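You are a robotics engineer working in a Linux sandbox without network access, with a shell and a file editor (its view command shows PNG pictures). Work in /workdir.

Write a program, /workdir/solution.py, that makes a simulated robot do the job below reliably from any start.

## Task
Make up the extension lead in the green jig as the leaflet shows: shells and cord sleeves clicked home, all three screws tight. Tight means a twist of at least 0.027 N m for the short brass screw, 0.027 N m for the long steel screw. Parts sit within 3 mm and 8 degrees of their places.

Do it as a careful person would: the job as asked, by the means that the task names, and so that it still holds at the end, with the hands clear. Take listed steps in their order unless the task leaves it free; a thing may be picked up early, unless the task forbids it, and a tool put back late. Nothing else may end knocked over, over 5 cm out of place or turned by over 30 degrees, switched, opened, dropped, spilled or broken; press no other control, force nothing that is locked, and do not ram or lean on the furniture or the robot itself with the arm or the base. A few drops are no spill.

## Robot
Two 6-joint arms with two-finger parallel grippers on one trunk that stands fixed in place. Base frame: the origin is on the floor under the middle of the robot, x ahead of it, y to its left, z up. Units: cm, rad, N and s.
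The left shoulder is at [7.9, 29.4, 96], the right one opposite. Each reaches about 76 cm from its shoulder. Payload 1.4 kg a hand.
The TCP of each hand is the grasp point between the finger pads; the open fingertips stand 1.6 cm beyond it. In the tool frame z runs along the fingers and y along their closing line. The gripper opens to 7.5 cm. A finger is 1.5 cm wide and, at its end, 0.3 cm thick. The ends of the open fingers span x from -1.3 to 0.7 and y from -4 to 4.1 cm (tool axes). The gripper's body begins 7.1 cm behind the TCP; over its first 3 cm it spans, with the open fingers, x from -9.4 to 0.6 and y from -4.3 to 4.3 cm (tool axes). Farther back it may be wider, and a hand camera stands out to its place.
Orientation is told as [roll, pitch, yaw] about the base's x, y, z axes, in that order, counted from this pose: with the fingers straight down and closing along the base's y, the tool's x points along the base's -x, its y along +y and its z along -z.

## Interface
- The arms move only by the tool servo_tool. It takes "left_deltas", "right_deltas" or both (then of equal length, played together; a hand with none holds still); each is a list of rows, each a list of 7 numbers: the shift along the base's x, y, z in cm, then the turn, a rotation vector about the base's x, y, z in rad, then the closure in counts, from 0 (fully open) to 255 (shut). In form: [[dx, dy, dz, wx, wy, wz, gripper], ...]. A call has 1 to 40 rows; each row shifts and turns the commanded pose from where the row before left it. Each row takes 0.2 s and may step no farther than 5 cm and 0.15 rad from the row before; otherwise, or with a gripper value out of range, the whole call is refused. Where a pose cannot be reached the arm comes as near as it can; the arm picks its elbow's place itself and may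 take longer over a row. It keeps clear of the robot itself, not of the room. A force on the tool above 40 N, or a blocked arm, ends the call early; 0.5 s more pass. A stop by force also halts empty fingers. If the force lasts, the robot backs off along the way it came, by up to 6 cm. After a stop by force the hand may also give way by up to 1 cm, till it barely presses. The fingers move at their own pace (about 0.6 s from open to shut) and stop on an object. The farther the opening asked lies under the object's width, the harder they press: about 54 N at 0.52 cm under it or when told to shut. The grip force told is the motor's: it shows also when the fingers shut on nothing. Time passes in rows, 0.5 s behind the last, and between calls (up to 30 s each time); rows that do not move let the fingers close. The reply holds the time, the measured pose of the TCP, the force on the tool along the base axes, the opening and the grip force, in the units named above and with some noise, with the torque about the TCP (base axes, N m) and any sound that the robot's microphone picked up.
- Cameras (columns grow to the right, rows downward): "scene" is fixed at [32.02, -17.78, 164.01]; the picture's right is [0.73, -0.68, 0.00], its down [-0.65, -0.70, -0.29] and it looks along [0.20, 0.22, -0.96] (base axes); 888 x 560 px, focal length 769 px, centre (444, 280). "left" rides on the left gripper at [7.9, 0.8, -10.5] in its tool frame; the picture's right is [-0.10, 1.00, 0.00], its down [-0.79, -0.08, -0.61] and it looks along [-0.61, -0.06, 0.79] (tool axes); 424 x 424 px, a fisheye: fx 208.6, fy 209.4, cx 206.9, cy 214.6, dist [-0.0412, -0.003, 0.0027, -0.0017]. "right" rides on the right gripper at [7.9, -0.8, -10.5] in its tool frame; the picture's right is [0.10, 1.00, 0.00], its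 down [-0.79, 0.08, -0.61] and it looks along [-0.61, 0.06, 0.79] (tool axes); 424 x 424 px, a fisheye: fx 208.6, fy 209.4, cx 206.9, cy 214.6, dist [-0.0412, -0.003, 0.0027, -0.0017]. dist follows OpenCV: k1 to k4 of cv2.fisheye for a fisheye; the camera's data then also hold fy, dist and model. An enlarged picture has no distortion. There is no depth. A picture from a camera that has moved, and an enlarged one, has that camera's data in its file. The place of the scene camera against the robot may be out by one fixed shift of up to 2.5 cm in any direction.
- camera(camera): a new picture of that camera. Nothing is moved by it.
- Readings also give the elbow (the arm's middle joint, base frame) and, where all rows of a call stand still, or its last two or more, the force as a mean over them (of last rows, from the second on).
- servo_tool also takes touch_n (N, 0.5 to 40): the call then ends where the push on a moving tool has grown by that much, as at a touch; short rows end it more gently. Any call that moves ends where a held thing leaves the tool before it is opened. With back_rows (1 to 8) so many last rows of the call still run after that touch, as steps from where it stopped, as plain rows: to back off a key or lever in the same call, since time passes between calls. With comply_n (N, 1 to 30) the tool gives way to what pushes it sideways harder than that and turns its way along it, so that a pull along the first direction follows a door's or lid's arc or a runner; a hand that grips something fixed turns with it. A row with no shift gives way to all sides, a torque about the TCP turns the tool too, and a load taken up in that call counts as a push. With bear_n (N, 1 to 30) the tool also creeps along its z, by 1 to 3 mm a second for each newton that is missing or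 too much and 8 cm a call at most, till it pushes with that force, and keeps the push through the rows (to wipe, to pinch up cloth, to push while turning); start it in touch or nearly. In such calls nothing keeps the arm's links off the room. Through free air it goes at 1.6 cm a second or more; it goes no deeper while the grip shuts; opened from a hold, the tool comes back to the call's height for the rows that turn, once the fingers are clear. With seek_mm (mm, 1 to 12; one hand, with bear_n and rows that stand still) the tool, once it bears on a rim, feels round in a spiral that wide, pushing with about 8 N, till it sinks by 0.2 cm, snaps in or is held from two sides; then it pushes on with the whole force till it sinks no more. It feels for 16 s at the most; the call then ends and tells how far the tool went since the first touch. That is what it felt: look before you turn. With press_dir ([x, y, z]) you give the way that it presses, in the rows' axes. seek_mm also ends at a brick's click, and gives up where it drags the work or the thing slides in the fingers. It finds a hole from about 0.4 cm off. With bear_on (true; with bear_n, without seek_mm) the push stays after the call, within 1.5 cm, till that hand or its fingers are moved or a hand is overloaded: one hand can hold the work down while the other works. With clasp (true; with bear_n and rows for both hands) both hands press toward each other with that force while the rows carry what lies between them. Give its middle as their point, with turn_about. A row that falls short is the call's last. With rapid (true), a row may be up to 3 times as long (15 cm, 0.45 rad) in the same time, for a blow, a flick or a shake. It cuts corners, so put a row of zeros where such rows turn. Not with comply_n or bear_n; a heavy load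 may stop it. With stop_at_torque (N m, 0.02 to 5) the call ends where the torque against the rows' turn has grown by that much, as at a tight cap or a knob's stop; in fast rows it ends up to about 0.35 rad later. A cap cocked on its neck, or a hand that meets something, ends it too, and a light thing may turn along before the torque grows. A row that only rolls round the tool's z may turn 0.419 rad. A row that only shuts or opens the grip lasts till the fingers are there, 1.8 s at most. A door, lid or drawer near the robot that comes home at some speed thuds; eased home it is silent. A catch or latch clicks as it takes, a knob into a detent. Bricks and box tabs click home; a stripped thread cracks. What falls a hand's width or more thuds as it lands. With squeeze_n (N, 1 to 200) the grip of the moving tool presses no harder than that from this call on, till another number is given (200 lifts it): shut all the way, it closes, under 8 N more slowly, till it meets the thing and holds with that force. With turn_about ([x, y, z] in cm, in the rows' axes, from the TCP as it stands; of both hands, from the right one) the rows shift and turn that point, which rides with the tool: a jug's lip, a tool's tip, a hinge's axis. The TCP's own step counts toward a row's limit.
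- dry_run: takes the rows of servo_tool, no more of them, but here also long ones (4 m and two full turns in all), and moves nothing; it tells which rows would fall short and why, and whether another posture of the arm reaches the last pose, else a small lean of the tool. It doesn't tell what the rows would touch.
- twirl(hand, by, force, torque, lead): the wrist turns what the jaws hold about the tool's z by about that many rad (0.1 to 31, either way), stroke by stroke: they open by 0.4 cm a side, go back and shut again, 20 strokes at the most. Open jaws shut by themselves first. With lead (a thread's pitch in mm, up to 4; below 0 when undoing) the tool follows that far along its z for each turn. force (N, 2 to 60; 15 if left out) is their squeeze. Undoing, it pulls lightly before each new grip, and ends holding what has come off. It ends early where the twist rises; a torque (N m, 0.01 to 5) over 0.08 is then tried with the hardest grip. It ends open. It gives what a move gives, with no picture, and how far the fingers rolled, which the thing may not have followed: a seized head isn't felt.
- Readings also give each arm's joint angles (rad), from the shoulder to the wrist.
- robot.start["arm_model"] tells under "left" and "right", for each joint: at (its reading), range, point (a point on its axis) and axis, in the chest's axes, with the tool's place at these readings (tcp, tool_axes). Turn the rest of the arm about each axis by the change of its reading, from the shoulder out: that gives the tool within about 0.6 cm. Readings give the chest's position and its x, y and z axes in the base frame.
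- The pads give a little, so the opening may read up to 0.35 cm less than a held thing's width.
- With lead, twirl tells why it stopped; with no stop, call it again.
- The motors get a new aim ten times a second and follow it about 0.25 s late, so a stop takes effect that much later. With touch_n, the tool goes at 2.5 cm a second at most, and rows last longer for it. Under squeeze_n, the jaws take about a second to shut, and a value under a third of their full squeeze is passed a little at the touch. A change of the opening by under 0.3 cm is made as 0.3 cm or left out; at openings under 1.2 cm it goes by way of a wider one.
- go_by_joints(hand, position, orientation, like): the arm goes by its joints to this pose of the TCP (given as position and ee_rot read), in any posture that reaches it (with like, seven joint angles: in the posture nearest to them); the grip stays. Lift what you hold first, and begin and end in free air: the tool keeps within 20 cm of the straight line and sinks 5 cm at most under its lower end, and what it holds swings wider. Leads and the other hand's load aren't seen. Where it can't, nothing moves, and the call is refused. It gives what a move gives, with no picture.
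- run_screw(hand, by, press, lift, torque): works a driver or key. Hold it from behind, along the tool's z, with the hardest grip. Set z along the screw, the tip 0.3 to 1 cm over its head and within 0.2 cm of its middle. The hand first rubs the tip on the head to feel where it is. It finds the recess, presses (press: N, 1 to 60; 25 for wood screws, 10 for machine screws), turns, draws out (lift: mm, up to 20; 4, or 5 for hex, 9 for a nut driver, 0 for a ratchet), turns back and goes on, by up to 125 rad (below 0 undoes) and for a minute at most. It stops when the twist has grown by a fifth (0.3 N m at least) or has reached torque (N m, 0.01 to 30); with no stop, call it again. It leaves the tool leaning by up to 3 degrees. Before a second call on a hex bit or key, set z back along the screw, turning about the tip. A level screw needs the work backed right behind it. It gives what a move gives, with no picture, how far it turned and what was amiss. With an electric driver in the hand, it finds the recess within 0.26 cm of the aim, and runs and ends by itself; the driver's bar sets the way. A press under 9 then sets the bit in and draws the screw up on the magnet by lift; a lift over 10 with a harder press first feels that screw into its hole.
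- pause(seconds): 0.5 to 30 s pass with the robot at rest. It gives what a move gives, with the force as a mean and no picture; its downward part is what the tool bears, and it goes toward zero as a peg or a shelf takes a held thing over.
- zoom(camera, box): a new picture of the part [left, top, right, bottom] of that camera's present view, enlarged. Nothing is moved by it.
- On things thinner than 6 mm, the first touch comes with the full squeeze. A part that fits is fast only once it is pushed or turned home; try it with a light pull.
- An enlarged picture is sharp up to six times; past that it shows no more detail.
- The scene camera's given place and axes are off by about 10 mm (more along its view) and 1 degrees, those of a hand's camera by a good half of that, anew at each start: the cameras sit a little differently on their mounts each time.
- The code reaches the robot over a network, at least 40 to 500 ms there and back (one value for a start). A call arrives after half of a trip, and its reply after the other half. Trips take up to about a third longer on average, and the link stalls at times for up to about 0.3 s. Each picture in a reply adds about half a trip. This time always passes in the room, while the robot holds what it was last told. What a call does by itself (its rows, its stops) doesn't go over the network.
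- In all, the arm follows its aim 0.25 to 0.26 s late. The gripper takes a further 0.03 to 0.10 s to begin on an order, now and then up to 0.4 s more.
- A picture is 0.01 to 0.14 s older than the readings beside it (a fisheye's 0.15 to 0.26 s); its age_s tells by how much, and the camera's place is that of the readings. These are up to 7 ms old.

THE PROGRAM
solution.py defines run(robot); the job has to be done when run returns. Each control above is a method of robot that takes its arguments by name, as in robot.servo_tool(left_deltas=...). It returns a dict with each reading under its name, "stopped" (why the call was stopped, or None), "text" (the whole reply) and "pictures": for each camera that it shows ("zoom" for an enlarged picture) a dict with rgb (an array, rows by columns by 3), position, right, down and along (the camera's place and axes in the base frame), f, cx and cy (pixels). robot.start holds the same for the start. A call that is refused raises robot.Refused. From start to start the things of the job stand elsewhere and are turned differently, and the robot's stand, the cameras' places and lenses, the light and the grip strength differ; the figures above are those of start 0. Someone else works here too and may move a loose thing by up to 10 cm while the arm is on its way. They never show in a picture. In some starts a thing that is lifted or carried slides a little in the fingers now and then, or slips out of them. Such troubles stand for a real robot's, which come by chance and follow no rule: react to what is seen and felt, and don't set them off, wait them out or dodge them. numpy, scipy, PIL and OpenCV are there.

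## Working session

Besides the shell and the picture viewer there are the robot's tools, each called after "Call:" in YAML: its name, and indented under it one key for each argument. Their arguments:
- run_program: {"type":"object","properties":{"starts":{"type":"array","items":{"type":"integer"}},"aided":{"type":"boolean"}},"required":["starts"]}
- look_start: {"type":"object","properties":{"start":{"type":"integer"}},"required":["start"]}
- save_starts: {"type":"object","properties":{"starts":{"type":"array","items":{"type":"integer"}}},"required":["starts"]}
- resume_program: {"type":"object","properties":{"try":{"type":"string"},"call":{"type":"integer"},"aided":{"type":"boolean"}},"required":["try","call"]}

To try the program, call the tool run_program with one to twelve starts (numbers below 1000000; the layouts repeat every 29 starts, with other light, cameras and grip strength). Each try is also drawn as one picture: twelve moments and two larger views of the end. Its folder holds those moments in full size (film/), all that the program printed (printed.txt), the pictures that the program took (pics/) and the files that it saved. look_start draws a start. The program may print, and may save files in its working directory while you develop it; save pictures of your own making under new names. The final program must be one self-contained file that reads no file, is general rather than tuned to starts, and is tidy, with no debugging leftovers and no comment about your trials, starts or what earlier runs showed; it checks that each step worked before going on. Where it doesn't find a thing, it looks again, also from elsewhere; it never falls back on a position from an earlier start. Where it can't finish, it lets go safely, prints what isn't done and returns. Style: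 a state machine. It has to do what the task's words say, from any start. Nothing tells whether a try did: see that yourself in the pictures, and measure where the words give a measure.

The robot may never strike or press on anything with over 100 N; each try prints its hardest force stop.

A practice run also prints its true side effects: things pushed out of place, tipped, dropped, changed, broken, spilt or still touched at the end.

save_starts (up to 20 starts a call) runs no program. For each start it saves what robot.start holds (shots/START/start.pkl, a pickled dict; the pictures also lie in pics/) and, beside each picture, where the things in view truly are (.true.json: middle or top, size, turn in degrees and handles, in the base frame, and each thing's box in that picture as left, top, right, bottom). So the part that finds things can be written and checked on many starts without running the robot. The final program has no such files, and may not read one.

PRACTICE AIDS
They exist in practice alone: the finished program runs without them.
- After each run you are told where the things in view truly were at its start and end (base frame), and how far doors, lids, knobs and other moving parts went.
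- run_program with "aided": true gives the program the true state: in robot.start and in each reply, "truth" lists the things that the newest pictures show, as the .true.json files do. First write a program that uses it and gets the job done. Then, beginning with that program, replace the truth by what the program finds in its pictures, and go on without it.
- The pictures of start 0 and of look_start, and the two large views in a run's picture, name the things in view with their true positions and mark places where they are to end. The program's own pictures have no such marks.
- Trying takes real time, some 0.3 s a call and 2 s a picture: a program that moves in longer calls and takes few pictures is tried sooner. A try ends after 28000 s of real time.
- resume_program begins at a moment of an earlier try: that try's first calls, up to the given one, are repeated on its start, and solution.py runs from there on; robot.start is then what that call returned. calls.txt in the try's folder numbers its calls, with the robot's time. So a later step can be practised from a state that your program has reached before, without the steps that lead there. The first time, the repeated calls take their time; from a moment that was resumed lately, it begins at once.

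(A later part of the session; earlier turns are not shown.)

```bash
cd /workdir; cat src/arm.py src/hand.py
```

```text
from hand import *

# ---------------------------------------------------------------- one arm

STIFFNESS = np.array([80.0, 80.0, 80.0, 11.0, 11.0, 11.0])
JOINT_OFFSET = np.radians([1.0, 1.0, 1.0, 2.0, 2.3, 3.0])
TOOL_OFFSET = np.array([0.15, 0.15, 0.15, 0.006, 0.006, 0.0])
JOINT_SLOP = np.radians([0.09, 0.07, 0.09, 0.14, 0.14, 0.18])
PARKED = np.array([0.0, 0.0, 1.9, 1.0, 0.0, 0.0])
FISHEYE_F, FISHEYE_K1 = 209.0, -0.043
HAND_BALLS = [(-TCP_OFFSET, 0, -13, 2.8), (-TCP_OFFSET, 0, -9, 4.0), (8.5, 0, -11.8, 1.2), (2.4, 0, -12, 1.2)]
FINGER_BALLS = [(0, 0, 0.6), (-3, 0.7, -2.1), (-9, 2, -6.3), (-4.4, 2, -6), (0, 2, -6)]


class Stuck(Exception):
    """A step could not be done as it was meant."""


class Lost(Stuck):
    """A part is not where it was thought to be."""


class Crowded(Stuck):
    """The robot held one arm back from the other."""


class Grip:
    """The hand's pose on a part, the part's width there, and how awkward the grip is."""

    def __init__(self, T, width, cost=0.0):
        self.T, self.width, self.cost = T, width, cost


def between(A, B, t):
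    return pose(rot(t * rotvec(B[:3, :3] @ A[:3, :3].T)) @ A[:3, :3], A[:3, 3] + t * (B[:3, 3] - A[:3, 3]))


def raised(T, z):
    return shift(0, 0, z) @ T


def apart(balls, others):
    """The room between two arms, apart from that between their fingers."""
    room = np.linalg.norm(balls[0][:, None] - others[0], axis=2) - balls[1][:, None] - others[1]
    room[-10:, -10:] = np.inf
    return room.min()


class Arm:
    """Keeps the command, the readings and a filter's estimate of where the hand truly is.

    The filter's state is the place of the arm's base on the board, that of the hand on the wrist,
    a fixed offset of each joint, and a slop of each joint that is forgotten as the arm moves.
    """

    def __init__(self, robot, side):
        self.robot, self.side = robot, side
        self.command = self.read = read_pose(side, robot.start)
        self.q = inverse(side, self.read)
        picture = robot.start["pictures"][side]
        self.told_mount = inv(self.read) @ camera_pose(picture)
        self.lens = (picture["f"], np.array([picture["cx"], picture["cy"]]))
        self.base, self.tool, self.errors = np.eye(4), np.eye(4), np.zeros(12)
        self.P = np.diag(np.r_[np.zeros(6), TOOL_OFFSET, JOINT_OFFSET, JOINT_SLOP] ** 2)
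        self.hand = Body(self.read, palm(side))
        self.camera = Body(self.told_mount, None, self.hand)
        self.housing = Body(np.eye(4), CAMERA_HOUSING, self.camera)
        self.fingers = [Body(np.eye(4), FINGERS[sign], self.hand) for sign in (1, -1)]
        self.opening, self.squeeze, self.held, self.wood = OPEN, None, None, None
        self.meant_grip, self.shut_width, self.clicks = None, 0.0, 0
        self.take(robot.start)

    @property
    def bodies(self):
        return [self.hand, self.housing] + self.fingers

    @property
    def T(self):
        return self.hand.T

    @property
    def emptied(self):
        return self.held is not None and self.opening == 0 and self.width < 0.6 * self.shut_width + 0.02

    def present_grip(self):
        return Grip(inv(self.held.T), self.meant_grip.width)

    def take_over(self, part, grip, off, spread):
        """Count the part as held, with a grip that the hand missed by a small motion; shutting takes out some of that."""
        self.held, self.meant_grip, self.shut_width = part, grip, self.width
        part.parent, part.T = self.hand, inv(grip.T @ motion(off * (1, 0, 1, 0.5, 1, 0)))
        part.doubt(spread, self.T @ shift(0, 0, TIP_Z), anew=True)

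    def solids(self, T, opening=None, loaded=False):
        """The hand's solids, and with it its load's, each with its pose if the hand is at T."""
        half = (self.width if opening is None else opening) / 2
        found = [(T @ shift(0, sign * half, 0), FINGERS[sign]) for sign in (1, -1)]
        found += [(T, self.hand.solid), (T @ self.camera.T, CAMERA_HOUSING)]
        return found + ([(T @ self.held.T, self.held.solid)] if loaded and self.held is not None else [])

    # ---- estimate

    def take(self, reply):
        self.width, self.grip_force = reply[self.side + "_grip_width"], reply[self.side + "_grip_force"]
        force = reply.get(self.side + "_mean force", reply[self.side + "_ft_force"])
        self.force = self.base[:3, :3] @ force
        self.torque = self.base[:3, :3] @ reply[self.side + "_torque"]
        for body, sign in zip(self.fingers, (1, -1)):
            body.T = shift(0, sign * self.width / 2, 0)
        self.moved_to(read_pose(self.side, reply))

    def moved_to(self, read):
        q = inverse(self.side, read)
        q = self.q if q is None else q
        step = np.abs(q - self.q)
        kept = np.r_[np.ones(18), np.exp(-step.max() / 0.25 - 0.15 * np.minimum(step / 0.004, 1))]
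        self.errors[6:] *= kept[18:]
        self.P = self.P * np.outer(kept, kept) + np.diag(np.r_[np.zeros(18), JOINT_SLOP ** 2 * (1 - kept[18:] ** 2)])
        self.read, self.q = read, q
        self.predict()

    def predict(self):
        q = self.q + self.errors[:6] + self.errors[6:]
        T = forward(self.side, q) @ self.tool
        joints = adjoint(pose(T[:3, :3].T)) @ jacobian(self.side, q, T[:3, 3])
        self.rates = np.hstack([adjoint(inv(T)), np.eye(6), joints, joints])
        self.hand.T = self.predicted = self.base @ T
        self.hand.cov = self.predicted_cov = self.rates @ self.P @ self.rates.T + 1e-9 * np.eye(6)

    def learn(self):
        """Take over into the filter what a fit has made of the hand's pose."""
        gain = self.P @ self.rates.T @ np.linalg.inv(self.predicted_cov)
        fitted = self.hand.T
        self.P = self.P - gain @ (self.predicted_cov - self.hand.cov) @ gain.T
        for _ in range(2):
            change = gain @ twist(inv(self.predicted) @ fitted)
            self.base, self.tool = self.base @ motion(change[:6]), self.tool @ motion(change[6:12])
            self.errors = self.errors + change[12:]
            self.predict()

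    def loosen(self):
        """Allow for more slop in the joints, in a posture unlike those that the filter has learnt from."""
        self.P[18:, 18:] += np.diag(4 * JOINT_SLOP) ** 2
        self.predict()

    def move_fingers(self, change):
        """The fingers lie by this change (tool axes) from where the camera was thought to have them."""
        self.tool, self.camera.T = self.tool @ change, inv(change) @ self.camera.T
        self.predict()

    def joints_for(self, T):
        """The joint readings at which the hand would be at T, or None."""
        q = inverse(self.side, inv(self.base) @ T @ inv(self.tool))
        return None if q is None else q - self.errors[:6] - self.errors[6:]

    def pose_at(self, q):
        return self.base @ forward(self.side, q + self.errors[:6] + self.errors[6:]) @ self.tool

    # ---- pictures

    def picture(self, point, radius):
        """An enlarged picture of a ball of that radius round the point."""
        p = apply(inv(self.camera.world), point)
        off = np.arctan2(np.hypot(p[0], p[1]), p[2])
        f, centre = self.lens
        middle = centre + f * off * (1 + FISHEYE_K1 * off ** 2) * p[:2] / max(np.hypot(p[0], p[1]), 1e-6)
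        half = int(np.clip(f * np.arctan(radius / np.linalg.norm(p)), 35, 150))
        u, v = (int(c) for c in np.clip(middle, 25 + half, 399 - half))
        picture = self.robot.zoom(camera=self.side, box=[u - half, v - half, u + half, v + half])["pictures"]["zoom"]
        self.moved_to(camera_pose(picture) @ inv(self.told_mount))
        lens = Body(np.eye(4), None, self.camera).doubt((0.01, 0.01, 0.005 * np.linalg.norm(p), 0.001, 0.001, 0.001))
        return Shot(picture, lens)

    def balls(self, q, opening=None):
        """Middles (robot's frame) and radii of balls round the arm; the last ten are round the fingers."""
        T, points, axes = chain(self.side, q)
        half = (self.width if opening is None else opening) / 2
        tool = np.array(HAND_BALLS + [(x, sign * (y + half), z, 1.0) for sign in (1, -1) for x, y, z in FINGER_BALLS])
        middles = [np.linspace(points[2], points[3], 7), points[4] + np.outer((0, 3.4, 6.8), axes[4]), apply(T, tool[:, :3])]
        return np.vstack(middles), np.r_[[4.6] * 6, 5.0, [3.9] * 3, tool[:, 3]]

    # ---- motion

    def row(self, T):
        """The row that takes the command to T, as nearly as its rounded numbers can."""
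        step = np.round(T[:3, 3] - self.command[:3, 3], 2)
        turn = np.round(rotvec(T[:3, :3] @ self.command[:3, :3].T), 3)
        self.command = pose(rot(turn) @ self.command[:3, :3], self.command[:3, 3] + step)
        return [float(v) for v in (*step, *turn, 255 * (1 - self.opening / OPEN))]

    def send(self, commands, **options):
        """Play commanded poses (base frame), one a row; None stands still. Tells why it was stopped, if it was."""
        if self.squeeze is not None:
            options["squeeze_n"], self.squeeze = self.squeeze, None
        for k in range(0, len(commands), 40):
            rows = [self.row(self.command if T is None else T) for T in commands[k:k + 40]]
            self.reply = self.robot.servo_tool(**{self.side + "_deltas": rows}, **options)
            self.take(self.reply)
            heard = " ".join(line for line in self.reply["text"].splitlines() if line.startswith("heard"))
            self.clicks += heard.count("snap") + heard.count("click")
            crowded = "meet the other arm" in self.reply["text"]
            if self.reply["stopped"] or crowded:
                self.command = self.read
            if self.emptied:
                raise Lost("the %s has slipped out" % self.held.kind)
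            if crowded:
                raise Crowded("the arms are in each other's way")
            if self.reply["stopped"]:
                return self.reply["stopped"]
        return None

    def follow(self, postures, speed=1.0):
        """Go through joint postures, easing in and out."""
        lag = twist(inv(self.read) @ self.command)
        if np.linalg.norm(lag[:3]) > 1.6 or np.linalg.norm(lag[3:]) > 0.045:
            self.command = self.read
        start = inverse(self.side, self.command)
        knots = np.array([self.q if start is None else start] + list(postures))
        fine = np.vstack([np.linspace(a, b, 12, endpoint=False) for a, b in zip(knots[:-1], knots[1:])] + [knots[-1:]])
        poses = [forward(self.side, q) for q in fine]
        steps = [twist(inv(A) @ B) for A, B in zip(poses[:-1], poses[1:])]
        elbow = np.abs(np.diff(fine[:, 2])) / np.clip(0.2 * (fine[1:, 2] - FORE_BEND), 0.03, 0.16)
        cost = np.r_[0, np.cumsum([max(np.linalg.norm(s[:3]) / 2.6, np.linalg.norm(s[3:]) / 0.105, e, 1e-6) for s, e in zip(steps, elbow)])]
        count = int(cost[-1] / speed) + 4
        pace = np.minimum(np.minimum(np.arange(count) + 1, count - np.arange(count)), 3)
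        times = np.cumsum(pace) / pace.sum() * cost[-1]
        path = np.array([np.interp(times, cost, column) for column in fine.T]).T
        return self.send([forward(self.side, q) for q in path] + [None] * 2)

    def glide(self, change, step=0.25, rest=1, **options):
        """Move the command in a straight line by a change of pose told on the board."""
        end = inv(self.base) @ change @ self.base @ self.command
        s = twist(inv(self.command) @ end)
        count = int(max(np.linalg.norm(s[:3]) / step, np.linalg.norm(s[3:]) / min(0.1, step / 8))) + 1
        return self.send([between(self.command, end, (k + 1) / count) for k in range(count)] + [None] * rest, **options)

    def miss(self, T, point):
        """How far the hand's point (tool axes) and its turn are from where the pose T has them."""
        return apply(T, point) - apply(self.T, point), rotvec(T[:3, :3] @ self.T[:3, :3].T)

    def nudge(self, offset, turn=(0, 0, 0), point=(0, 0, TIP_Z), **options):
        pivot = apply(self.T, point)
        return self.glide(pose(rot(turn), pivot + offset) @ pose(None, -pivot), **options)

    def settle(self, T, point=(0, 0, TIP_Z), within=(0.04, 0.04, 0.08), angle=0.012, tries=8):
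        """Correct by the readings till the point is that near (board axes) to where T has it."""
        for k in range(tries + 1):
            offset, turn = self.miss(T, point)
            if (np.abs(offset) < within).all() and np.linalg.norm(turn) < angle:
                return True
            if k < tries:
                gain = 0.9 if np.linalg.norm(offset) > 0.25 else 0.65
                self.nudge(gain * offset, 0.7 * turn, point, step=0.3)
        return False

    def lower(self, T, point=(0, 0, TIP_Z), within=0.07, step=0.3):
        """Go down to T in short steps, keeping the point over its place; tells the last command at which it sank freely."""
        idle, free = 0.0, self.command
        for _ in range(24):
            offset, turn = self.miss(T, point)
            if offset[2] > -0.06 or idle > 1.3:
                break
            sink = min(0.03 - offset[2] + 0.5 * idle, step) * np.clip(2.2 - np.linalg.norm(offset[:2]) / within, 0.15, 1)
            self.nudge(np.r_[0.65 * offset[:2], -sink], 0.6 * turn, point, step=0.2)
            sunk = self.miss(T, point)[0][2] - offset[2]
            idle, free = max(0, idle + sink - 2 * max(sunk, 0)), self.command if sunk > 0.45 * sink else free
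        return free

    def ease(self, command):
        """Take the load off the hand by going back to an earlier command."""
        if command is not self.command:
            self.send([between(self.command, command, t) for t in (0.5, 1)] + [None])

    def rise(self, height, point=(0, 0, TIP_Z), step=0.4):
        """Go straight up till the readings show about that height gained."""
        T = raised(self.T, height)
        for _ in range(5):
            offset, _ = self.miss(T, point)
            if offset[2] < 0.15:
                break
            self.nudge(np.r_[0.6 * offset[:2], offset[2] + 0.3], point=point, step=step)

    def roll(self, angle, step=0.14, rest=1, **options):
        """Turn the last joint alone."""
        return self.lead(np.array([0, 0, 0, 0, 0, angle]), int(abs(angle) / step) + 1, rest, **options)

    def grip(self, opening, squeeze=None):
        self.opening, self.squeeze = float(np.clip(opening, 0, OPEN)), squeeze
        self.send([None] * 2)

    def give(self, force, point):
        """By how much each soft joint has to be led on for the hand's point to press with that force (board axes)."""
        J = jacobian(self.side, self.q, apply(self.read, point))[:3]
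        return J.T @ (self.base[:3, :3].T @ force) / 100 / STIFFNESS

    def lead(self, change, count=8, rest=1, **options):
        """Move the command evenly by a change of the joint angles."""
        start = inverse(self.side, self.command)
        start = self.q if start is None else start
        path = [forward(self.side, start + change * (k + 1) / count) for k in range(count)]
        return self.send(path + [None] * rest, **options)
from parts import *

# ---------------------------------------------------------------- the hand, in tool axes

TIP_Z, EDGE_X, OPEN = 1.6, 0.7, 7.5


def finger_pieces():
    """The finger on the +y side, with the inner face of its tip at y = 0."""
    def section(z, back, outer):
        inner = 0.046 * (TIP_Z - z)
        return [(EDGE_X, inner + 0.05, z), (EDGE_X - 0.05, inner, z), (EDGE_X, outer - 0.05, z), (EDGE_X - 0.05, outer, z),
                (back, inner, z), (back, outer * (1 if z > 0 else 0.85), z)]
    end = [(x, y, TIP_Z) for x in (0.54, -0.45) for y in (0.025, 0.277)]
    levels = [section(*s) for s in ((1.46, -0.6, 0.327), (-1.16, -3.05, 0.79), (-3.1, -4.68, 1.6), (-4.6, -6.85, 2.23), (-5.9, -9.6, 2.4))]
    return [np.array(end + levels[0] + levels[1])] + [np.array(a + b) for a, b in zip(levels[1:-1], levels[2:])]


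def finger(sign):
    pieces = [p * (1, sign, 1) for p in finger_pieces()]
    solid = Solid(pieces[:2], 0.12, plain=pieces[2:] + [box(-9.6, 0.8, 0, sign * 2.4, -7.1, -5.3)])
    solid.sharp[:], solid.halo = False, 0.04
    return solid


def palm(side):
    y = 0.8 * SIDES[side]
    return Solid([], plain=[box(-9.6, 0.8, -4.3, 4.3, -9.0, -6.2), lathe([(-26, 3.0), (-9, 3.0)], -TCP_OFFSET, 0, 8),
                            box(-9.4, -7, -1.5, 1.5, -11, -9), box(-2, 8.5, y - 0.5, y + 0.5, -12.7, -11.7)])


def camera_mount(side):
    s = SIDES[side]
    return camera_pose(dict(position=(7.9, 0.8 * s, -10.5), right=(-0.1 * s, 1, 0), down=(-0.79, -0.08 * s, -0.61),
                            along=(-0.61, -0.06 * s, 0.79)))


FINGERS = {sign: finger(sign) for sign in (1, -1)}
CAMERA_HOUSING = Solid([], plain=[box(-1.2, 1.2, -1.2, 1.2, -2.6, -0.2)])
```

```bash
cd /workdir; cat src/cell.py src/search.py
```

```text
from grips import *

# ---------------------------------------------------------------- the work place as the robot knows it

HOMES = {
    "cream lower shell": shift(-20.5, 7.2, 0.6), "white lower shell": shift(-11.5, 7.0, 0.6),
    "white upper shell": shift(-11.5, 0.8, 0.6), "black sleeve": shift(14.8, -2.6, 1.05),
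    "white sleeve": shift(14.8, 3.2, 1.05), "screwdriver": shift(*DRIVER_STAND[:2], 0.0),
}
ROOM = Solid([], plain=[box(-70, 60, -30, 12.5, -8, TABLE_Z), box(-70, 60, 12.5, 40, -8, 11)])
ROOM.outline = ROOM.outline[np.abs(ROOM.outline[:, 1] - 12.5) < 0.01]
JIG_SLAB = Solid([], plain=[box(-7.5, 7.5, -6.2, 6.2, 0, JIG_SEAT)])
UP, BERTH = np.array([0, 0, 1.0]), 3.5


class Part(Body):
    def __init__(self, kind, T):
        super().__init__(T, SOLIDS[kind])
        self.kind, self.turns = kind, 0.0


def cheapest(options, judge, limit=np.inf, patience=12):
    """Judge the (lower bound, item) options in their order, till none is likely to beat the best (cost, result) or the limit."""
    best, idle = (np.inf, None), 0
    for bound, item in sorted(options, key=lambda option: option[0]):
        if bound >= min(best[0], limit) - 0.15 or idle > patience:
            break
        result = judge(item)
        if result and result[0] < best[0]:
            best, idle = result, 0
        elif result and best[1] is not None:
            idle += 1
    return best


def gap(movers, things, reach=0.5):
    """The least distance, up to the reach, between solids at given poses and the things."""
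    least = reach
    for thing in things:
        back, B = inv(thing.world), thing.solid
        for T, A in movers:
            T = back @ T
            middle, half = T[:3, :3] @ A.middle + T[:3, 3], np.abs(T[:3, :3]) @ (A.high - A.middle) + least
            low, high = middle - half, middle + half
            if (low < B.high).all() and (high > B.low).all():
                least = B.nearest(apply(T, A.outline), least)
                least = A.nearest(apply(inv(T), B.outline[((B.outline > low) & (B.outline < high)).all(1)]), least)
                if least < 0:
                    return least
    return least


def jig_guess(shot):
    """The pose that the jig has if it is the largest green patch, level and facing the robot; or None."""
    r, g, b = np.moveaxis(shot.image, 2, 0)
    mask = ((g > 1.12 * r + 2) & (g > 0.88 * b) & (g < 170)).astype(np.uint8)
    mask = cv2.morphologyEx(mask, cv2.MORPH_OPEN, np.ones((5, 5), np.uint8))
    outlines = cv2.findContours(mask, cv2.RETR_EXTERNAL, cv2.CHAIN_APPROX_NONE)[0]
    if not outlines:
        return None
    rays, eye = shot.rays(max(outlines, key=cv2.contourArea)[:, 0]), shot.camera.world[:3, 3]
    if len(rays) < 50 or rays[:, 2].max() > -0.05:
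        return None
    middle, (a, b), angle = cv2.minAreaRect((100 * rays[:, :2] / -rays[:, 2:]).astype(np.float32))
    drop = 100 * (15.0 + 12.4) / (a + b)
    yaw = wrap(np.radians(angle + (90 if a < b else 0)) + np.pi / 2, np.pi) - np.pi / 2
    return pose(rz(yaw), np.r_[eye[:2] + np.array(middle) * drop / 100, eye[2] - drop - JIG_TOP])


class Cell:
    """The arms and all known bodies; every pose is told in the board's frame."""

    def __init__(self, robot):
        self.robot = robot
        self.arms = {side: Arm(robot, side) for side in SIDES}
        self.board, self.jig = Part("board", np.eye(4)), Part("jig", np.eye(4))
        self.room, self.jig_slab = Body(np.eye(4), ROOM), Body(np.eye(4), JIG_SLAB, self.jig)
        self.parts, self.berth = [], BERTH

    def other(self, arm):
        return self.arms["left" if arm.side == "right" else "right"]

    @property
    def things(self):
        return [self.board, self.jig] + self.parts

    @property
    def screens(self):
        return self.things + [body for arm in self.arms.values() for body in arm.bodies]

    def obstacles(self, *but):
        """All that stands or lies about, but these."""
        carried = [arm.held for arm in self.arms.values()]
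        return [b for b in self.things + [self.room, self.jig_slab] if b not in but and b not in carried]

    def note(self, *what):
        """A hook for following the program's work."""

    # ---- looking

    def calibrate_camera(self, arm):
        """Find the camera's true place on the hand from its view of the fingers at three openings."""
        views = []
        for opening in (4.0, 1.2, OPEN):
            arm.grip(opening)
            shot = arm.picture(apply(arm.T, (0, 0, 0.3)), 3.0 + opening / 4)
            fingers = [Body(f.T, f.solid, arm.hand) for f in arm.fingers]
            views.append((shot, fingers, fingers))
        arm.camera.T = arm.told_mount
        arm.camera.doubt((0.4, 0.4, 0.8, 0.009, 0.009, 0.009), anew=True)
        fit = Fit(views, [arm.camera]).search(8).keep()
        self.note("camera", arm, fit)
        return fit.share() > 0.48

    def find_board(self, arm):
        """Find the jig and the board from where the arm is, and place the arm's base by them."""
        guess = jig_guess(arm.picture(apply(arm.camera.world, (0, -6, 20)), 15))
        if guess is not None:
            guess = jig_guess(arm.picture(guess[:3, 3], 14))
        if guess is None:
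            return False
        shot, seen, held = arm.picture(apply(guess, (-6, 0, 0)), 22), [self.board, self.jig], arm.T
        arm.hand.T = inv(guess) @ held
        arm.hand.doubt((1.0, 1.0, 1.5, 0.05, 0.05, 0.05), np.eye(4), anew=True)
        arm.hand.doubt((0, 0, 2.0, 0, 0, 0), arm.camera.world)
        fit = Fit([(shot, seen, seen + arm.bodies)], [arm.hand]).search(10)
        self.note("board", arm, fit)
        seen_at, base = arm.T, arm.T @ inv(held)
        found = fit.share() > 0.48 and base[2, 2] > 0.985
        if found:
            upright = rz(np.arctan2(base[1, 0], base[0, 0]))
            arm.base = pose(upright, -upright @ inv(base)[:3, 3])
            arm.P[:6, :6] = np.diag([3.0, 3.0, 3.0, 0.008, 0.008, 0.1]) ** 2
        arm.predict()
        if found:
            fit = Fit([(shot, seen, seen + arm.bodies)], [arm.hand])
            fit.set(np.linalg.solve(fit.roots[0], twist(inv(arm.T) @ seen_at)))
            fit.solve((2.5, 1.6, 1.0)).keep()
            arm.learn()
            bare = shot.project(np.array(list(product(np.arange(-26, 14, 0.5), (-9.8, -9.3), [0]))))
            arm.wood = np.median(chroma(shot.sample(bare[shot.inside(bare)][None])[0]), axis=0)
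        return found

    def fit(self, shots, free=(), search=False):
        """Place the hands and the free bodies by the (arm, picture) pairs; with search, the first of those may be far off."""
        known = [b for b in self.things if b in free or np.trace(b.cov) < 0.1]
        hands = [arm.hand for arm in self.arms.values()] + [shot.camera for _, shot in shots] + [self.jig] * (self.jig not in free)

        def views(but=()):
            return [(shot, [b for b in known + self.other(arm).fingers if not set(but) & set(b.line())], self.screens) for arm, shot in shots]

        fit = Fit(views(), list(free) + hands)
        if not search:
            fit.solve((6, 4, 2.5, 1.6, 1.0))
        if search or fit.share() < 0.48:
            fit.undo()
            Fit(views(free[:1]), list(free[1:]) + hands).search()
            for body in free[:1]:
                seen = [b for b in self.screens if body in b.line() and b.solid.points.size]
                Fit([(shot, seen, self.screens) for _, shot in shots], [body]).search()
            fit.adopt().solve((2.5, 1.6, 1.0))
        self.note("look", shots[0][0], fit)
        return fit

    def accept(self, fit):
        fit.keep()
        for arm in self.arms.values():
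            arm.learn()

    def look(self, arm, point, radius, free=(), search=False):
        """Take a picture, and place the hand and the free bodies by it if it shows them well enough."""
        for _ in range(2):
            fit = self.fit([(arm, arm.picture(point, radius))], free, search)
            if fit.share() > 0.42:
                self.accept(fit)
                return True
            fit.undo()
        return False

    def jog_jig(self, spread=0.05):
        """Allow for the loose jig having slid."""
        self.jig.doubt((spread, spread, 0, 0, 0, 0.1 * spread))

    def find_jig(self, arm):
        cov = self.jig.cov
        self.jog_jig(0.9)
        if not self.look(arm, self.jig.middle, 12, [self.jig], True):
            self.jig.cov = cov

    def calibrate_fingers(self, arm):
        """Let the other hand's camera see the fingertips over the jig, to tell how far ahead of their own camera they are."""
        point = np.array([-2.0, -2.6, 4.0])
        poses = [pose(rz(yaw) @ ry(-pitch) @ DOWN, point + (0, 0, TIP_Z)) for pitch in (0.1, 0.4, 0.7) for yaw in (1.57, 1.0, 2.1)]
        T = next(T for T in poses if slack(arm.joints_for(T)) > 0.2)
        arm.grip(2.5)
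        self.go(arm, T)
        self.look(arm, point - (0, 0, 2), 7)
        if self.post_spotter(arm, point, T):
            jaw = Body(np.eye(4), None, arm.hand).doubt((0.03, 0.03, 0.2, 0, 0, 0), arm.camera.world)
            for finger in arm.fingers:
                finger.parent = jaw
            fit = self.fit([(each, each.picture(point - (0, 0, 1), 5)) for each in (self.other(arm), arm)], [jaw], True)
            for finger in arm.fingers:
                finger.parent = arm.hand
            if min(fit.share(finger) for finger in arm.fingers) > 0.3:
                self.accept(fit)
                arm.move_fingers(jaw.T)
            else:
                fit.undo()

    # ---- moving about

    def lifted(self, arm, q, height):
        """A posture with the hand that much higher, drawn in toward the shoulder where it must be."""
        T = raised(forward(arm.side, q), height)
        inward = -rz(q[0])[:, 0]
        for pull in np.arange(0, 12, 0.5):
            higher = inverse(arm.side, shift(*pull * inward) @ T)
            if higher is not None and higher[2] > min(q[2], 0.5):
                return np.clip(higher, Q_LOW + 0.01, Q_HIGH - 0.01)
        return q

    def travel(self, arm, q):
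        """Take the arm to a posture, over whatever stands between."""
        other = self.other(arm)
        things, there = self.obstacles() + other.bodies + [other.held] * (other.held is not None), other.balls(other.q)

        def room(posture):
            return min(gap(arm.solids(arm.pose_at(posture), loaded=True), things, 1.5), apart(arm.balls(posture), there))

        def clear(path):
            for a, b in zip(path[:-1], path[1:]):
                count = int(np.abs(b - a) @ (45, 45, 30, 24, 17, 9) / 1.5) + 1
                for posture in np.linspace(a, b, count + 1)[1:]:
                    tip = arm.pose_at(posture)[:3, 3]
                    need = min(1.5, *(free + 0.35 * np.linalg.norm(tip - end) for free, end in ends))
                    if room(posture) < need - 0.15:
                        return False
            return True

        ends = [(room(posture), arm.pose_at(posture)[:3, 3]) for posture in (arm.q, q)]
        low = min(end[2] for _, end in ends)
        for height in (0, 2, 4.5, 8, 13, 18):
            vias = [self.lifted(arm, posture, low + height - end[2]) if low + height > end[2] else posture
                    for posture, (_, end) in zip((arm.q, q), ends)]
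            if clear([arm.q] + vias + [q]):
                break
        self.note("travel", arm.side, height, q)
        if arm.follow(vias + [q]):
            raise Stuck("the %s arm was stopped on its way" % arm.side)

    def park(self, arm):
        if np.abs(arm.q - PARKED).max() > 0.1:
            self.travel(arm, PARKED)

    def go(self, arm, T):
        """Take the hand to a pose, with the other arm out of the way."""
        q, other = arm.joints_for(T), self.other(arm)
        if slack(q) < 0:
            raise Stuck("out of the %s arm's reach" % arm.side)
        way = np.linspace(arm.q, q, 10)
        there = other.balls(other.q)
        if any(apart(arm.balls(p), there) < self.berth or gap(arm.solids(arm.pose_at(p), loaded=True), other.bodies, 4) < 4 for p in way):
            self.park(other)
        self.travel(arm, q)

    def vantages(self, arm, point, distances, above=0.32):
        """Poses of the hand from which its camera sees the point clear of the fingers, each with the ray."""
        aim = unit(arm.camera.T[:3, :3] @ (0, -above, 1))
        for heading, tilt, distance in product(np.radians(np.arange(0, 360, 20)), np.radians([8, 20, 32, 44, 56, 68]), distances):
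            R = rz(heading) @ ry(np.arctan2(-aim[0], aim[2]) - tilt) @ DOWN
            T = pose(R, point - distance * R @ aim - R @ arm.camera.T[:3, 3])
            q = arm.joints_for(T)
            if slack(q) > 0.08 and q[2] > 0.65:
                yield T, q, R @ aim

    def visible(self, eye, points, solids, grow=0.1):
        """The share of the points that none of the (pose, solid) pairs hides."""
        hidden = [solid.hides(apply(inv(T), eye), apply(inv(T), points), grow) for T, solid in solids]
        return 1 - np.any(hidden, axis=0).mean() if hidden else 1.0

    def vantage(self, arm, point, distance, unlike=(), above=0.32, points=None):
        """The cost and pose of a hand that sees the point, or the points, from that far and from other sides than these rays."""
        if points is None:
            points = point + box(-1, 1, -1, 1, 0, 0)
            screens = [b for b in self.parts if b.kind == "screwdriver" and np.linalg.norm(b.middle - point) > 1]
        else:
            screens = self.obstacles(self.room, self.jig_slab)

        def judge(item):
            cost, T = item
            seen = self.visible((T @ arm.camera.T)[:3, 3], points, [(b.world, b.solid) for b in screens], 0)
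            return gap(arm.solids(T, loaded=True), self.obstacles(), 1.5) >= 1.5 and (cost + 3 * (1 - seen), T)

        options = [(np.arccos(-ray[2]) ** 2 + 3 * sum(np.exp((ray @ seen - 1) / 0.12) for seen in unlike)
                    + 0.08 * np.abs(q - arm.q).sum(), T) for T, q, ray in self.vantages(arm, point, [distance], above)]
        return cheapest([(option[0], option) for option in options], judge, patience=30)

    def post_spotter(self, arm, point, T, points=None, sweep=()):
        """Bring the other hand to see the point across the view that this hand has from T, clear of the sweep's poses too."""
        other = self.other(arm)
        if other.held is not None:
            return False
        own = unit(point - (T @ arm.camera.T)[:3, 3])
        points = point + box(-0.6, 0.6, -0.6, 0.6, -0.3, -0.1) if points is None else points
        working = [Body(*pair) for pair in arm.solids(T) + arm.solids(raised(T, 3))]
        swept = [Body(*pair) for each in sweep for pair in arm.solids(each)]
        tall = [(b.world, b.solid) for b in self.parts if b.kind == "screwdriver" and b is not arm.held]
        postures = [arm.q] + [arm.joints_for(each) for each in (T, raised(T, 3), *sweep)]
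        busy = [arm.balls(q) for q in postures if q is not None]
        options = list(self.vantages(other, point, (20, 26, 33, 40)))
        here = apply(inv(other.camera.world), point)
        if np.linalg.norm(unit(here)[:2] - (0, -0.3)) < 0.3 and here[2] < 36:
            options.append((other.T, other.q, unit(point - other.camera.world[:3, 3])))

        def judge(option):
            cost, pose_, q = option
            if min(apart(other.balls(q, OPEN), balls) for balls in busy) < self.berth:
                return None
            solids = other.solids(pose_, OPEN)
            if gap(solids, self.obstacles(), 2) < 2 or gap(solids, working, 4.5) < 4.5 or gap(solids, swept, 2.5) < 2.5:
                return None
            return cost + 1.5 * (1 - self.visible((pose_ @ other.camera.T)[:3, 3], points, arm.solids(T) + solids[:2] + tall)), q

        costs = [1.5 * (ray @ own) ** 2 + 0.02 * np.linalg.norm(point - (pose_ @ other.camera.T)[:3, 3]) + 0.3 * (q is not other.q)
                 for pose_, q, ray in options]
        cost, q = cheapest([(c, (c, pose_, q)) for c, (pose_, q, _) in zip(costs, options)], judge)
        self.note("spotter", cost)
        if cost > 2.5:
            return False
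        if other.opening < OPEN:
            other.grip(OPEN)
        if q is not other.q:
            self.travel(other, q)
        return True
from cell import *

# ---------------------------------------------------------------- getting to know the work place

SEEKING = ((0.55, 0.5, 1.3, 1.1), (0.3, 0.5, 1.3, 1.1), (0.8, 0.5, 1.3, 1.1), (0.55, 0.2, 1.4, 1.1), (0.55, 0.7, 1.0, 1.0),
           (0.1, 0.3, 1.3, 1.0), (0.9, 0.3, 1.3, 1.0))
TILE, TILE_RADIUS = 8.0, 7.3
TILES = np.array([(x, y, 0) for x in np.arange(-52, 29, TILE) for y in np.arange(-10, 15, TILE)])


class Finder(Cell):
    def register(self, arm):
        """Calibrate the hand's camera and find the board with it."""
        if not any(self.calibrate_camera(arm) for _ in range(2)):
            arm.camera.T = arm.told_mount
            arm.camera.doubt((0.3, 0.3, 0.5, 0.008, 0.008, 0.008), anew=True)
        for turn, *rest in SEEKING:
            arm.follow([np.array([-SIDES[arm.side] * turn - 0.1 * (arm.side == "left"), *rest, 0, 0])])
            if self.find_board(arm):
                return
        raise Stuck("the %s camera does not find the jig" % arm.side)

    def learn_arm(self, arm, points):
        """Look at places on the board from several sides, so that the filter learns the arm's offsets."""
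        rays = []
        for point in np.array(points, float):
            far = not rays
            _, T = self.vantage(arm, point, 26 if far else 21, rays)
            if T is not None:
                self.go(arm, T)
                rays.append(unit(point - arm.camera.world[:3, 3]))
                self.look(arm, point, 13 if far else 9, search=True)

    def still(self, arm, point, radius):
        """A picture that keeps its place when the hand moves on, with what of the hands could stand in its way."""
        shot = arm.picture(point, radius)
        shot.camera.attach(None)
        shot.camera.doubt((0.06, 0.06, 0.08, 0.002, 0.002, 0.002))
        shot.wood = arm.wood
        shot.hands = [Body(b.world, b.solid) for each in self.arms.values() for b in each.bodies if b is not arm.housing]
        return shot

    def scan(self, tiles):
        """A picture from above of each of these places."""
        shots, left = [], list(tiles)
        while left:
            first = min(left, key=lambda tile: tile[0])
            middle = np.mean([tile for tile in left if np.abs(tile - first).max() < 2.1 * TILE and tile[0] < first[0] + 1.1 * TILE], axis=0)
            views = [(*self.vantage(arm, point, distance, above=0.5), arm) for arm in self.arms.values() if arm.held is None
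                     for point, distance in ((middle, 29), (first, 24))]
            views = [(cost + k % 2, T, arm) for k, (cost, T, arm) in enumerate(views) if T is not None]
            if not views:
                left = [tile for tile in left if tile is not first]
                continue
            _, T, arm = min(views, key=lambda view: view[0])
            arm.grip(OPEN)
            self.go(arm, T)
            self.look(arm, np.clip(middle, (-27, -4, 0), (27, 4, 0)), 14)
            eye, rest = arm.camera.world[:3, 3], []
            hands = [(b.world, b.solid) for b in arm.fingers + self.other(arm).bodies]
            for tile in left:
                p = unit(apply(inv(arm.camera.world), tile))
                good = p[2] > 0.78 and unit(eye - tile)[2] > 0.8 and self.visible(eye, tile + box(-4.5, 4.5, -4.5, 4.5, 0, 0), hands) == 1
                if good or tile is first:
                    shots.append((tile, self.still(arm, tile, TILE_RADIUS)))
                else:
                    rest.append(tile)
            left = rest
        return shots
```

```bash
cd /workdir; cat src/driving.py; cat exp.py rs.sh lg.sh ed.py
```

```text
from detect import *

# ---------------------------------------------------------------- the screwdriver

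SWING, PITCH, THREAD_TURNS, MOST_STROKES = 1.95, 0.05, 6, 26
BLADE_PRESS, FIRM_TWIST, JIG_DRAG = 4.0, 0.24, 5.0
EASY_ELBOW, EASY_LEAN, MOST_LEAN, MOST_DRAG = 0.8, 0.08, 0.125, 4.5


class Driving(Detecting):
    def driver_hold(self, P):
        """The left hand's Hold on the screwdriver if it stood at P, or None."""
        arm, things = self.arms["left"], [b for b in self.obstacles() if b.solid is not SOLIDS["screwdriver"]]

        def judge(item):
            cost, grip = item
            room = min(gap(arm.solids(T, 4.0), things, 1) for T in (P @ grip.T, backed(P @ grip.T, HOVER)))
            return room > 0.2 and (cost + 1 - room, Hold(arm, grip, P @ grip.T, 0.1, 4.0, cost))

        options = []
        for S in spins(120):
            grip = Grip(S @ FETCHING_GRIP.T, FETCHING_GRIP.width)
            poses = [P @ grip.T, raised(P @ grip.T, 6), backed(P @ grip.T, HOVER)]
            cost = strain(arm, *poses) - 3 * min(slack(arm.joints_for(T)) for T in poses)
            options.append((cost, (cost, grip)))
        return cheapest(options, judge)[1]

    def own_grip(self, arm):
        """Turn the held screwdriver's axes about its shaft, so that the hand has the grip meant for it."""
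        driver, arm.meant_grip = arm.held, FETCHING_GRIP if arm.side == "left" else WORKING_GRIP
        S = min(spins(120), key=lambda S: np.abs(driver.T @ S @ arm.meant_grip.T - np.eye(4)).sum())
        driver.T, driver.cov = driver.T @ S, adjoint(inv(S)) @ driver.cov @ adjoint(inv(S)).T

    def pass_driver(self, giver):
        """Pass the screwdriver between the fetching hand and the working hand."""
        self.own_grip(giver)
        take = WORKING_GRIP if giver.side == "left" else FETCHING_GRIP
        grips = [Grip(pose(rz(np.pi + turn)) @ take.T, take.width) for turn in (0, 0.2, -0.2)]
        meetings = [self.meeting(giver.held, giver, giver.present_grip(), grip, 0.2) for grip in grips]
        if not any(meetings):
            raise Stuck("the screwdriver cannot be passed as it is held")
        self.hand_over(giver, min(filter(None, meetings), key=lambda meeting: meeting.cost), 200 if take is WORKING_GRIP else 25)

    def stow_driver(self):
        """Stand the screwdriver, which the left hand holds, in its holder."""
        arm, home = self.arms["left"], HOMES["screwdriver"]
        hold = self.driver_hold(home)
        if hold is None:
            raise Stuck("the screwdriver's holder is out of reach")
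        self.own_grip(arm)
        self.put(hold, self.board, home @ hold.grip.T @ inv(FETCHING_GRIP.T), DRIVER_STAND[2] + 0.05)

    def toward_shoulder(self, point):
        return unit((apply(self.arms["right"].base, (6, -30, 0)) - point) * (1, 1, 0))

    def drag_jig(self, place):
        """Take the jig by two of its pins and slide it over the board to a place."""
        def judge(pair):
            hold = self.hold(pair[0], self.jig, self.jig.world, pair[1], (0, 0.1, 0.2))
            return hold and (pair[1].cost + hold.cost + strain(pair[0], shift(*way) @ hold.T), hold)

        way = (place - self.jig.T[:3, 3]) * (1, 1, 0)
        pairs = product(self.arms.values(), GRIPS["jig"])
        hold = cheapest([(grip.cost + reach(arm, self.jig.world, grip), (arm, grip)) for arm, grip in pairs], judge)[1]
        if hold is None:
            raise Stuck("the fingers cannot get at the jig")
        arm, (eyes, _) = hold.arm, self.grasp(self.jig, hold, 200)
        start, led = arm.T, arm.give(JIG_DRAG * unit(way), (0, 0, TIP_Z))
        arm.lead(led, 5)
        for share in np.linspace(0, 1, int(np.linalg.norm(way)) + 2)[1:]:
            arm.settle(shift(*share * way) @ start, within=(0.25, 0.25, 0.5), angle=0.05, tries=2)
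        arm.lead(-led, 5)
        self.jig.T = shift(*(arm.T - start)[:2, 3], 0) @ self.jig.T
        self.jog_jig(0.3)
        arm.grip(hold.opening + 0.6)
        arm.rise(HOVER + 1)
        self.sight(eyes, self.jig, search=True)

    def drag_needed(self, screws):
        """The shift of the jig that brings the screws within easy reach of the working arm; None if they are in reach."""
        points = [screw.world[:3, 3] for screw in screws]
        if all(self.lean_for(point) <= MOST_LEAN for point in points):
            return None
        ways = np.outer(np.arange(0.5, MOST_DRAG + 0.1, 0.25), self.toward_shoulder(self.jig.middle))
        return next((way for way in ways if all(self.lean_for(point + way) <= EASY_LEAN for point in points)), ways[-1])

    def over_screw(self, point, lean):
        """The working hand's posture with the blade at the point, leaning toward the shoulder; or None."""
        arm = self.arms["right"]
        T = pose(rot(lean * np.cross(UP, self.toward_shoulder(point))), point) @ WORKING_GRIP.T
        q = arm.joints_for(T)
        return None if q is None else np.r_[q[:5], SWING]

    def lean_for(self, point):
        """The least lean at which the working arm is easy over the point; infinite if there is none."""
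        for lean in np.arange(0, 0.3, 0.01):
            q = self.over_screw(point + UP, lean)
            if q is not None and q[2] > EASY_ELBOW:
                return lean
        return np.inf

    def land_blade(self, eyes, screw, axis):
        """Set the blade on the screw's head and bear on it; tells by how much the joints are led on."""
        arm = self.arms["right"]
        driver = arm.held

        def aim(height):
            return pose(rot(np.cross(arm.T[:3, 2], axis)), screw.world[:3, 3] + height * UP) @ pose(None, -driver.world[:3, 3]) @ arm.T

        arm.settle(aim(0.45), driver.T[:3, 3], within=(0.12, 0.12, 0.2), angle=0.025)
        self.sight(eyes, driver, 3.5, [screw.parent], screw.world[:3, 3] + UP)
        arm.settle(aim(0.25), driver.T[:3, 3], within=(0.06, 0.06, 0.15), angle=0.025, tries=5)
        arm.lower(aim(-0.08), driver.T[:3, 3], 0.05, 0.2)
        led = arm.give(-BLADE_PRESS * UP, driver.T[:3, 3])
        arm.lead(led, 4, 1)
        return led

    def stands_firm(self):
        """Turn on in short steps; tells whether the screw withstands a firm twist of the blade."""
        arm = self.arms["right"]
        start, felt = arm.q[5], 0
        for _ in range(14):
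            arm.roll(-0.014, rest=3)
            self.note("twist", arm.q[5] - start, arm.torque[2], np.degrees(inverse("right", arm.command)[5] - arm.q[5]))
            felt = felt + 1 if arm.torque[2] > FIRM_TWIST else 0
            if felt == 2 or arm.torque[2] > 1.5 * FIRM_TWIST or arm.q[5] < start - 0.12:
                break
        firm = arm.torque[2] > FIRM_TWIST
        arm.roll(0.035)
        return firm

    def tighten(self, screw):
        """Run the screw down stroke by stroke till it stands firm."""
        arm, point = self.arms["right"], screw.world[:3, 3]
        q = self.over_screw(point + 1.2 * UP, min(self.lean_for(point), MOST_LEAN + 0.03))
        if slack(q) < 0:
            raise Stuck("the %s is out of reach" % screw.kind)
        self.go(arm, arm.pose_at(q))
        sweep = [arm.pose_at(np.r_[q[:5], roll]) for roll in np.linspace(-SWING, SWING, 9)]
        eyes = [arm] + [self.other(arm)] * self.post_spotter(arm, point, sweep[-1], sweep=sweep)
        self.sight(eyes, arm.held, 8, [screw.parent], point + 4 * UP, search=True)
        for _ in range(MOST_STROKES):
            led, firm = self.land_blade(eyes, screw, sweep[-1][:3, 2]), False
            off = arm.held.world[:3, 3] - screw.world[:3, 3]
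            self.note("landed", off, arm.force)
            if np.linalg.norm(off[:2]) < 0.2:
                before = arm.q[5]
                stopped = arm.roll(-SWING - before, 0.14 if screw.turns < THREAD_TURNS - 1.5 else 0.07, stop_at_torque=0.1)
                turns = screw.turns + (before - arm.q[5]) / (2 * np.pi)
                screw.T, screw.turns = raised(screw.T, PITCH * (min(screw.turns, THREAD_TURNS) - min(turns, THREAD_TURNS))), turns
                self.note("stroke", turns, arm.q[5], arm.held.world[:3, 3] - screw.world[:3, 3], arm.force, arm.torque)
                if stopped:
                    arm.lead(led, 4, 1)
                    firm = self.stands_firm()
            arm.lead(-led, 3, 0)
            arm.rise(0.8, arm.held.T[:3, 3])
            self.jog_jig(0.03)
            if firm and screw.turns > THREAD_TURNS - 1.5:
                return
            arm.roll(SWING - arm.q[5], stop_at_torque=0.1)
        raise Stuck("the %s does not come tight" % screw.kind)
from dev import *
TOP=Job
def resume(robot,run,name):
    cell=load(robot,glob.glob('/workdir/runs/*'+run+'*')[-1]+'/cp_%s.pkl'%name)
    for k,v in dict(berth=BERTH,grip=None,failed=None,jig_home=None,stowed=True).items(): cell.__dict__.setdefault(k,v)
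    for p in cell.parts: p.__dict__.setdefault('turns',0.)
    if getattr(cell,'part',None) is not None and cell.todo and cell.state.name=='ROUTE': cell.route=Route(cell,cell.part,cell.goal())
    return cell
def truth(name):
    t=getattr(ROB[0],'last_truth',[]); t=t if isinstance(t,list) else t.get('things',[])
    return [x for x in t if name in x.get('name','')]
def views(cell,arm,point,radius,n=3,dist=15,free=(),rays=None):
    rays=rays or []; point=np.array(point,float)
    for k in range(n):
        c,T=cell.vantage(arm,point,dist,rays)
        if T is None: break
        cell.go(arm,T); rays.append(unit(point-arm.camera.world[:3,3])); cell.look(arm,point,radius,free)
        for b in free: log(short(b),tw(b.T),np.sqrt(np.diag(b.cov)))
def gdesc(h): 
    T=h.T; return '%s tilt=%s x=%s open=%.2f cost=%.2f gT=%s w=%.2f drop=%.2f'%(h.arm.side,np.degrees(np.arcsin(T[2,:2])).round(0),T[:2,0].round(1),h.opening,h.cost,h.grip.T[:3,3].round(2),h.grip.width,h.drop)
_pick,_put=Handling.pick,Handling.put
def pick(s,part,hold,*a,**k): log('PICK',gdesc(hold),tw(part.world)); return _pick(s,part,hold,*a,**k)
def put(s,hold,onto,seat,*a,**k): log('PUT',gdesc(hold),tw(seat)); return _put(s,hold,onto,seat,*a,**k)
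Handling.pick,Handling.put=pick,put
def truelog(cell):
    if cell.state.name in('CHECK','NEXT') and (cell.part is not None) and cell.part.kind!='screwdriver':
        J=truth('board'); 
        if not J: return
        Jx,Jy=J[0]['centre'][0],J[0]['centre'][1]+3; key=cell.part.kind.split(); key=key[0]+' cord' if 'sleeve' in key else cell.part.kind
        o=[np.array([-(t['centre'][1]-Jy),t['centre'][0]-Jx,t['centre'][2]-73,(t.get('yaw',0)+270)%360-180,t.get('tilt',0)]) for t in truth(key) if 'centre' in t]
        if o: log('TRUE',min(o,key=lambda v:np.linalg.norm(v[:3]-cell.part.middle)),'est',cell.part.middle.round(2))
HOOK[0]=truelog
#!/bin/bash
# rs.sh run cp [extra python] : solution.py that resumes a checkpoint
cat > /workdir/solution.py <<X
import sys; sys.path.insert(0,'/workdir')
from exp import *
def run(robot):
    cell=resume(robot,'$1','$2')
    $3
    cell.run()
X
#!/bin/bash
# lg.sh run [from-call] [to-call] : short view of a log
f=$(ls -d /workdir/runs/*$1* | tail -1)/log.txt
awk -v a=${2:-0} -v b=${3:-999999} '{n=substr($1,2)+0} n>=a && n<=b' $f | grep -E "${P:-==|PICK|PUT|trouble|check|TRUE|SOUND|STOP|shut|taken|put }" | grep -vE '== (CHECK|ROUTE|SEAT|PICK)' | sed -E 's/ +/ /g; s/\[ /[/g; s/ [0-9]+s\]/]/' | cut -c1-${W:-150}
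def path(fn):
    fn=fn if fn.endswith('.py') else fn+'.py'
    return '/workdir/'+(fn if '/' in fn or fn in('dev.py','exp.py','mock.py') else 'src/'+fn)
def sub(fn,a,b,n=1):
    fn=path(fn); s=open(fn).read(); assert a in s,(fn,a); open(fn,'w').write(s.replace(a,b) if n==0 else s.replace(a,b,n))
def cut(fn,a,b,new):
    """replace from a up to (not including) b; b=None: to the end"""
    fn=path(fn); s=open(fn).read(); i=s.index(a); j=len(s) if b is None else s.index(b,i+1); open(fn,'w').write(s[:i]+new+s[j:])
```

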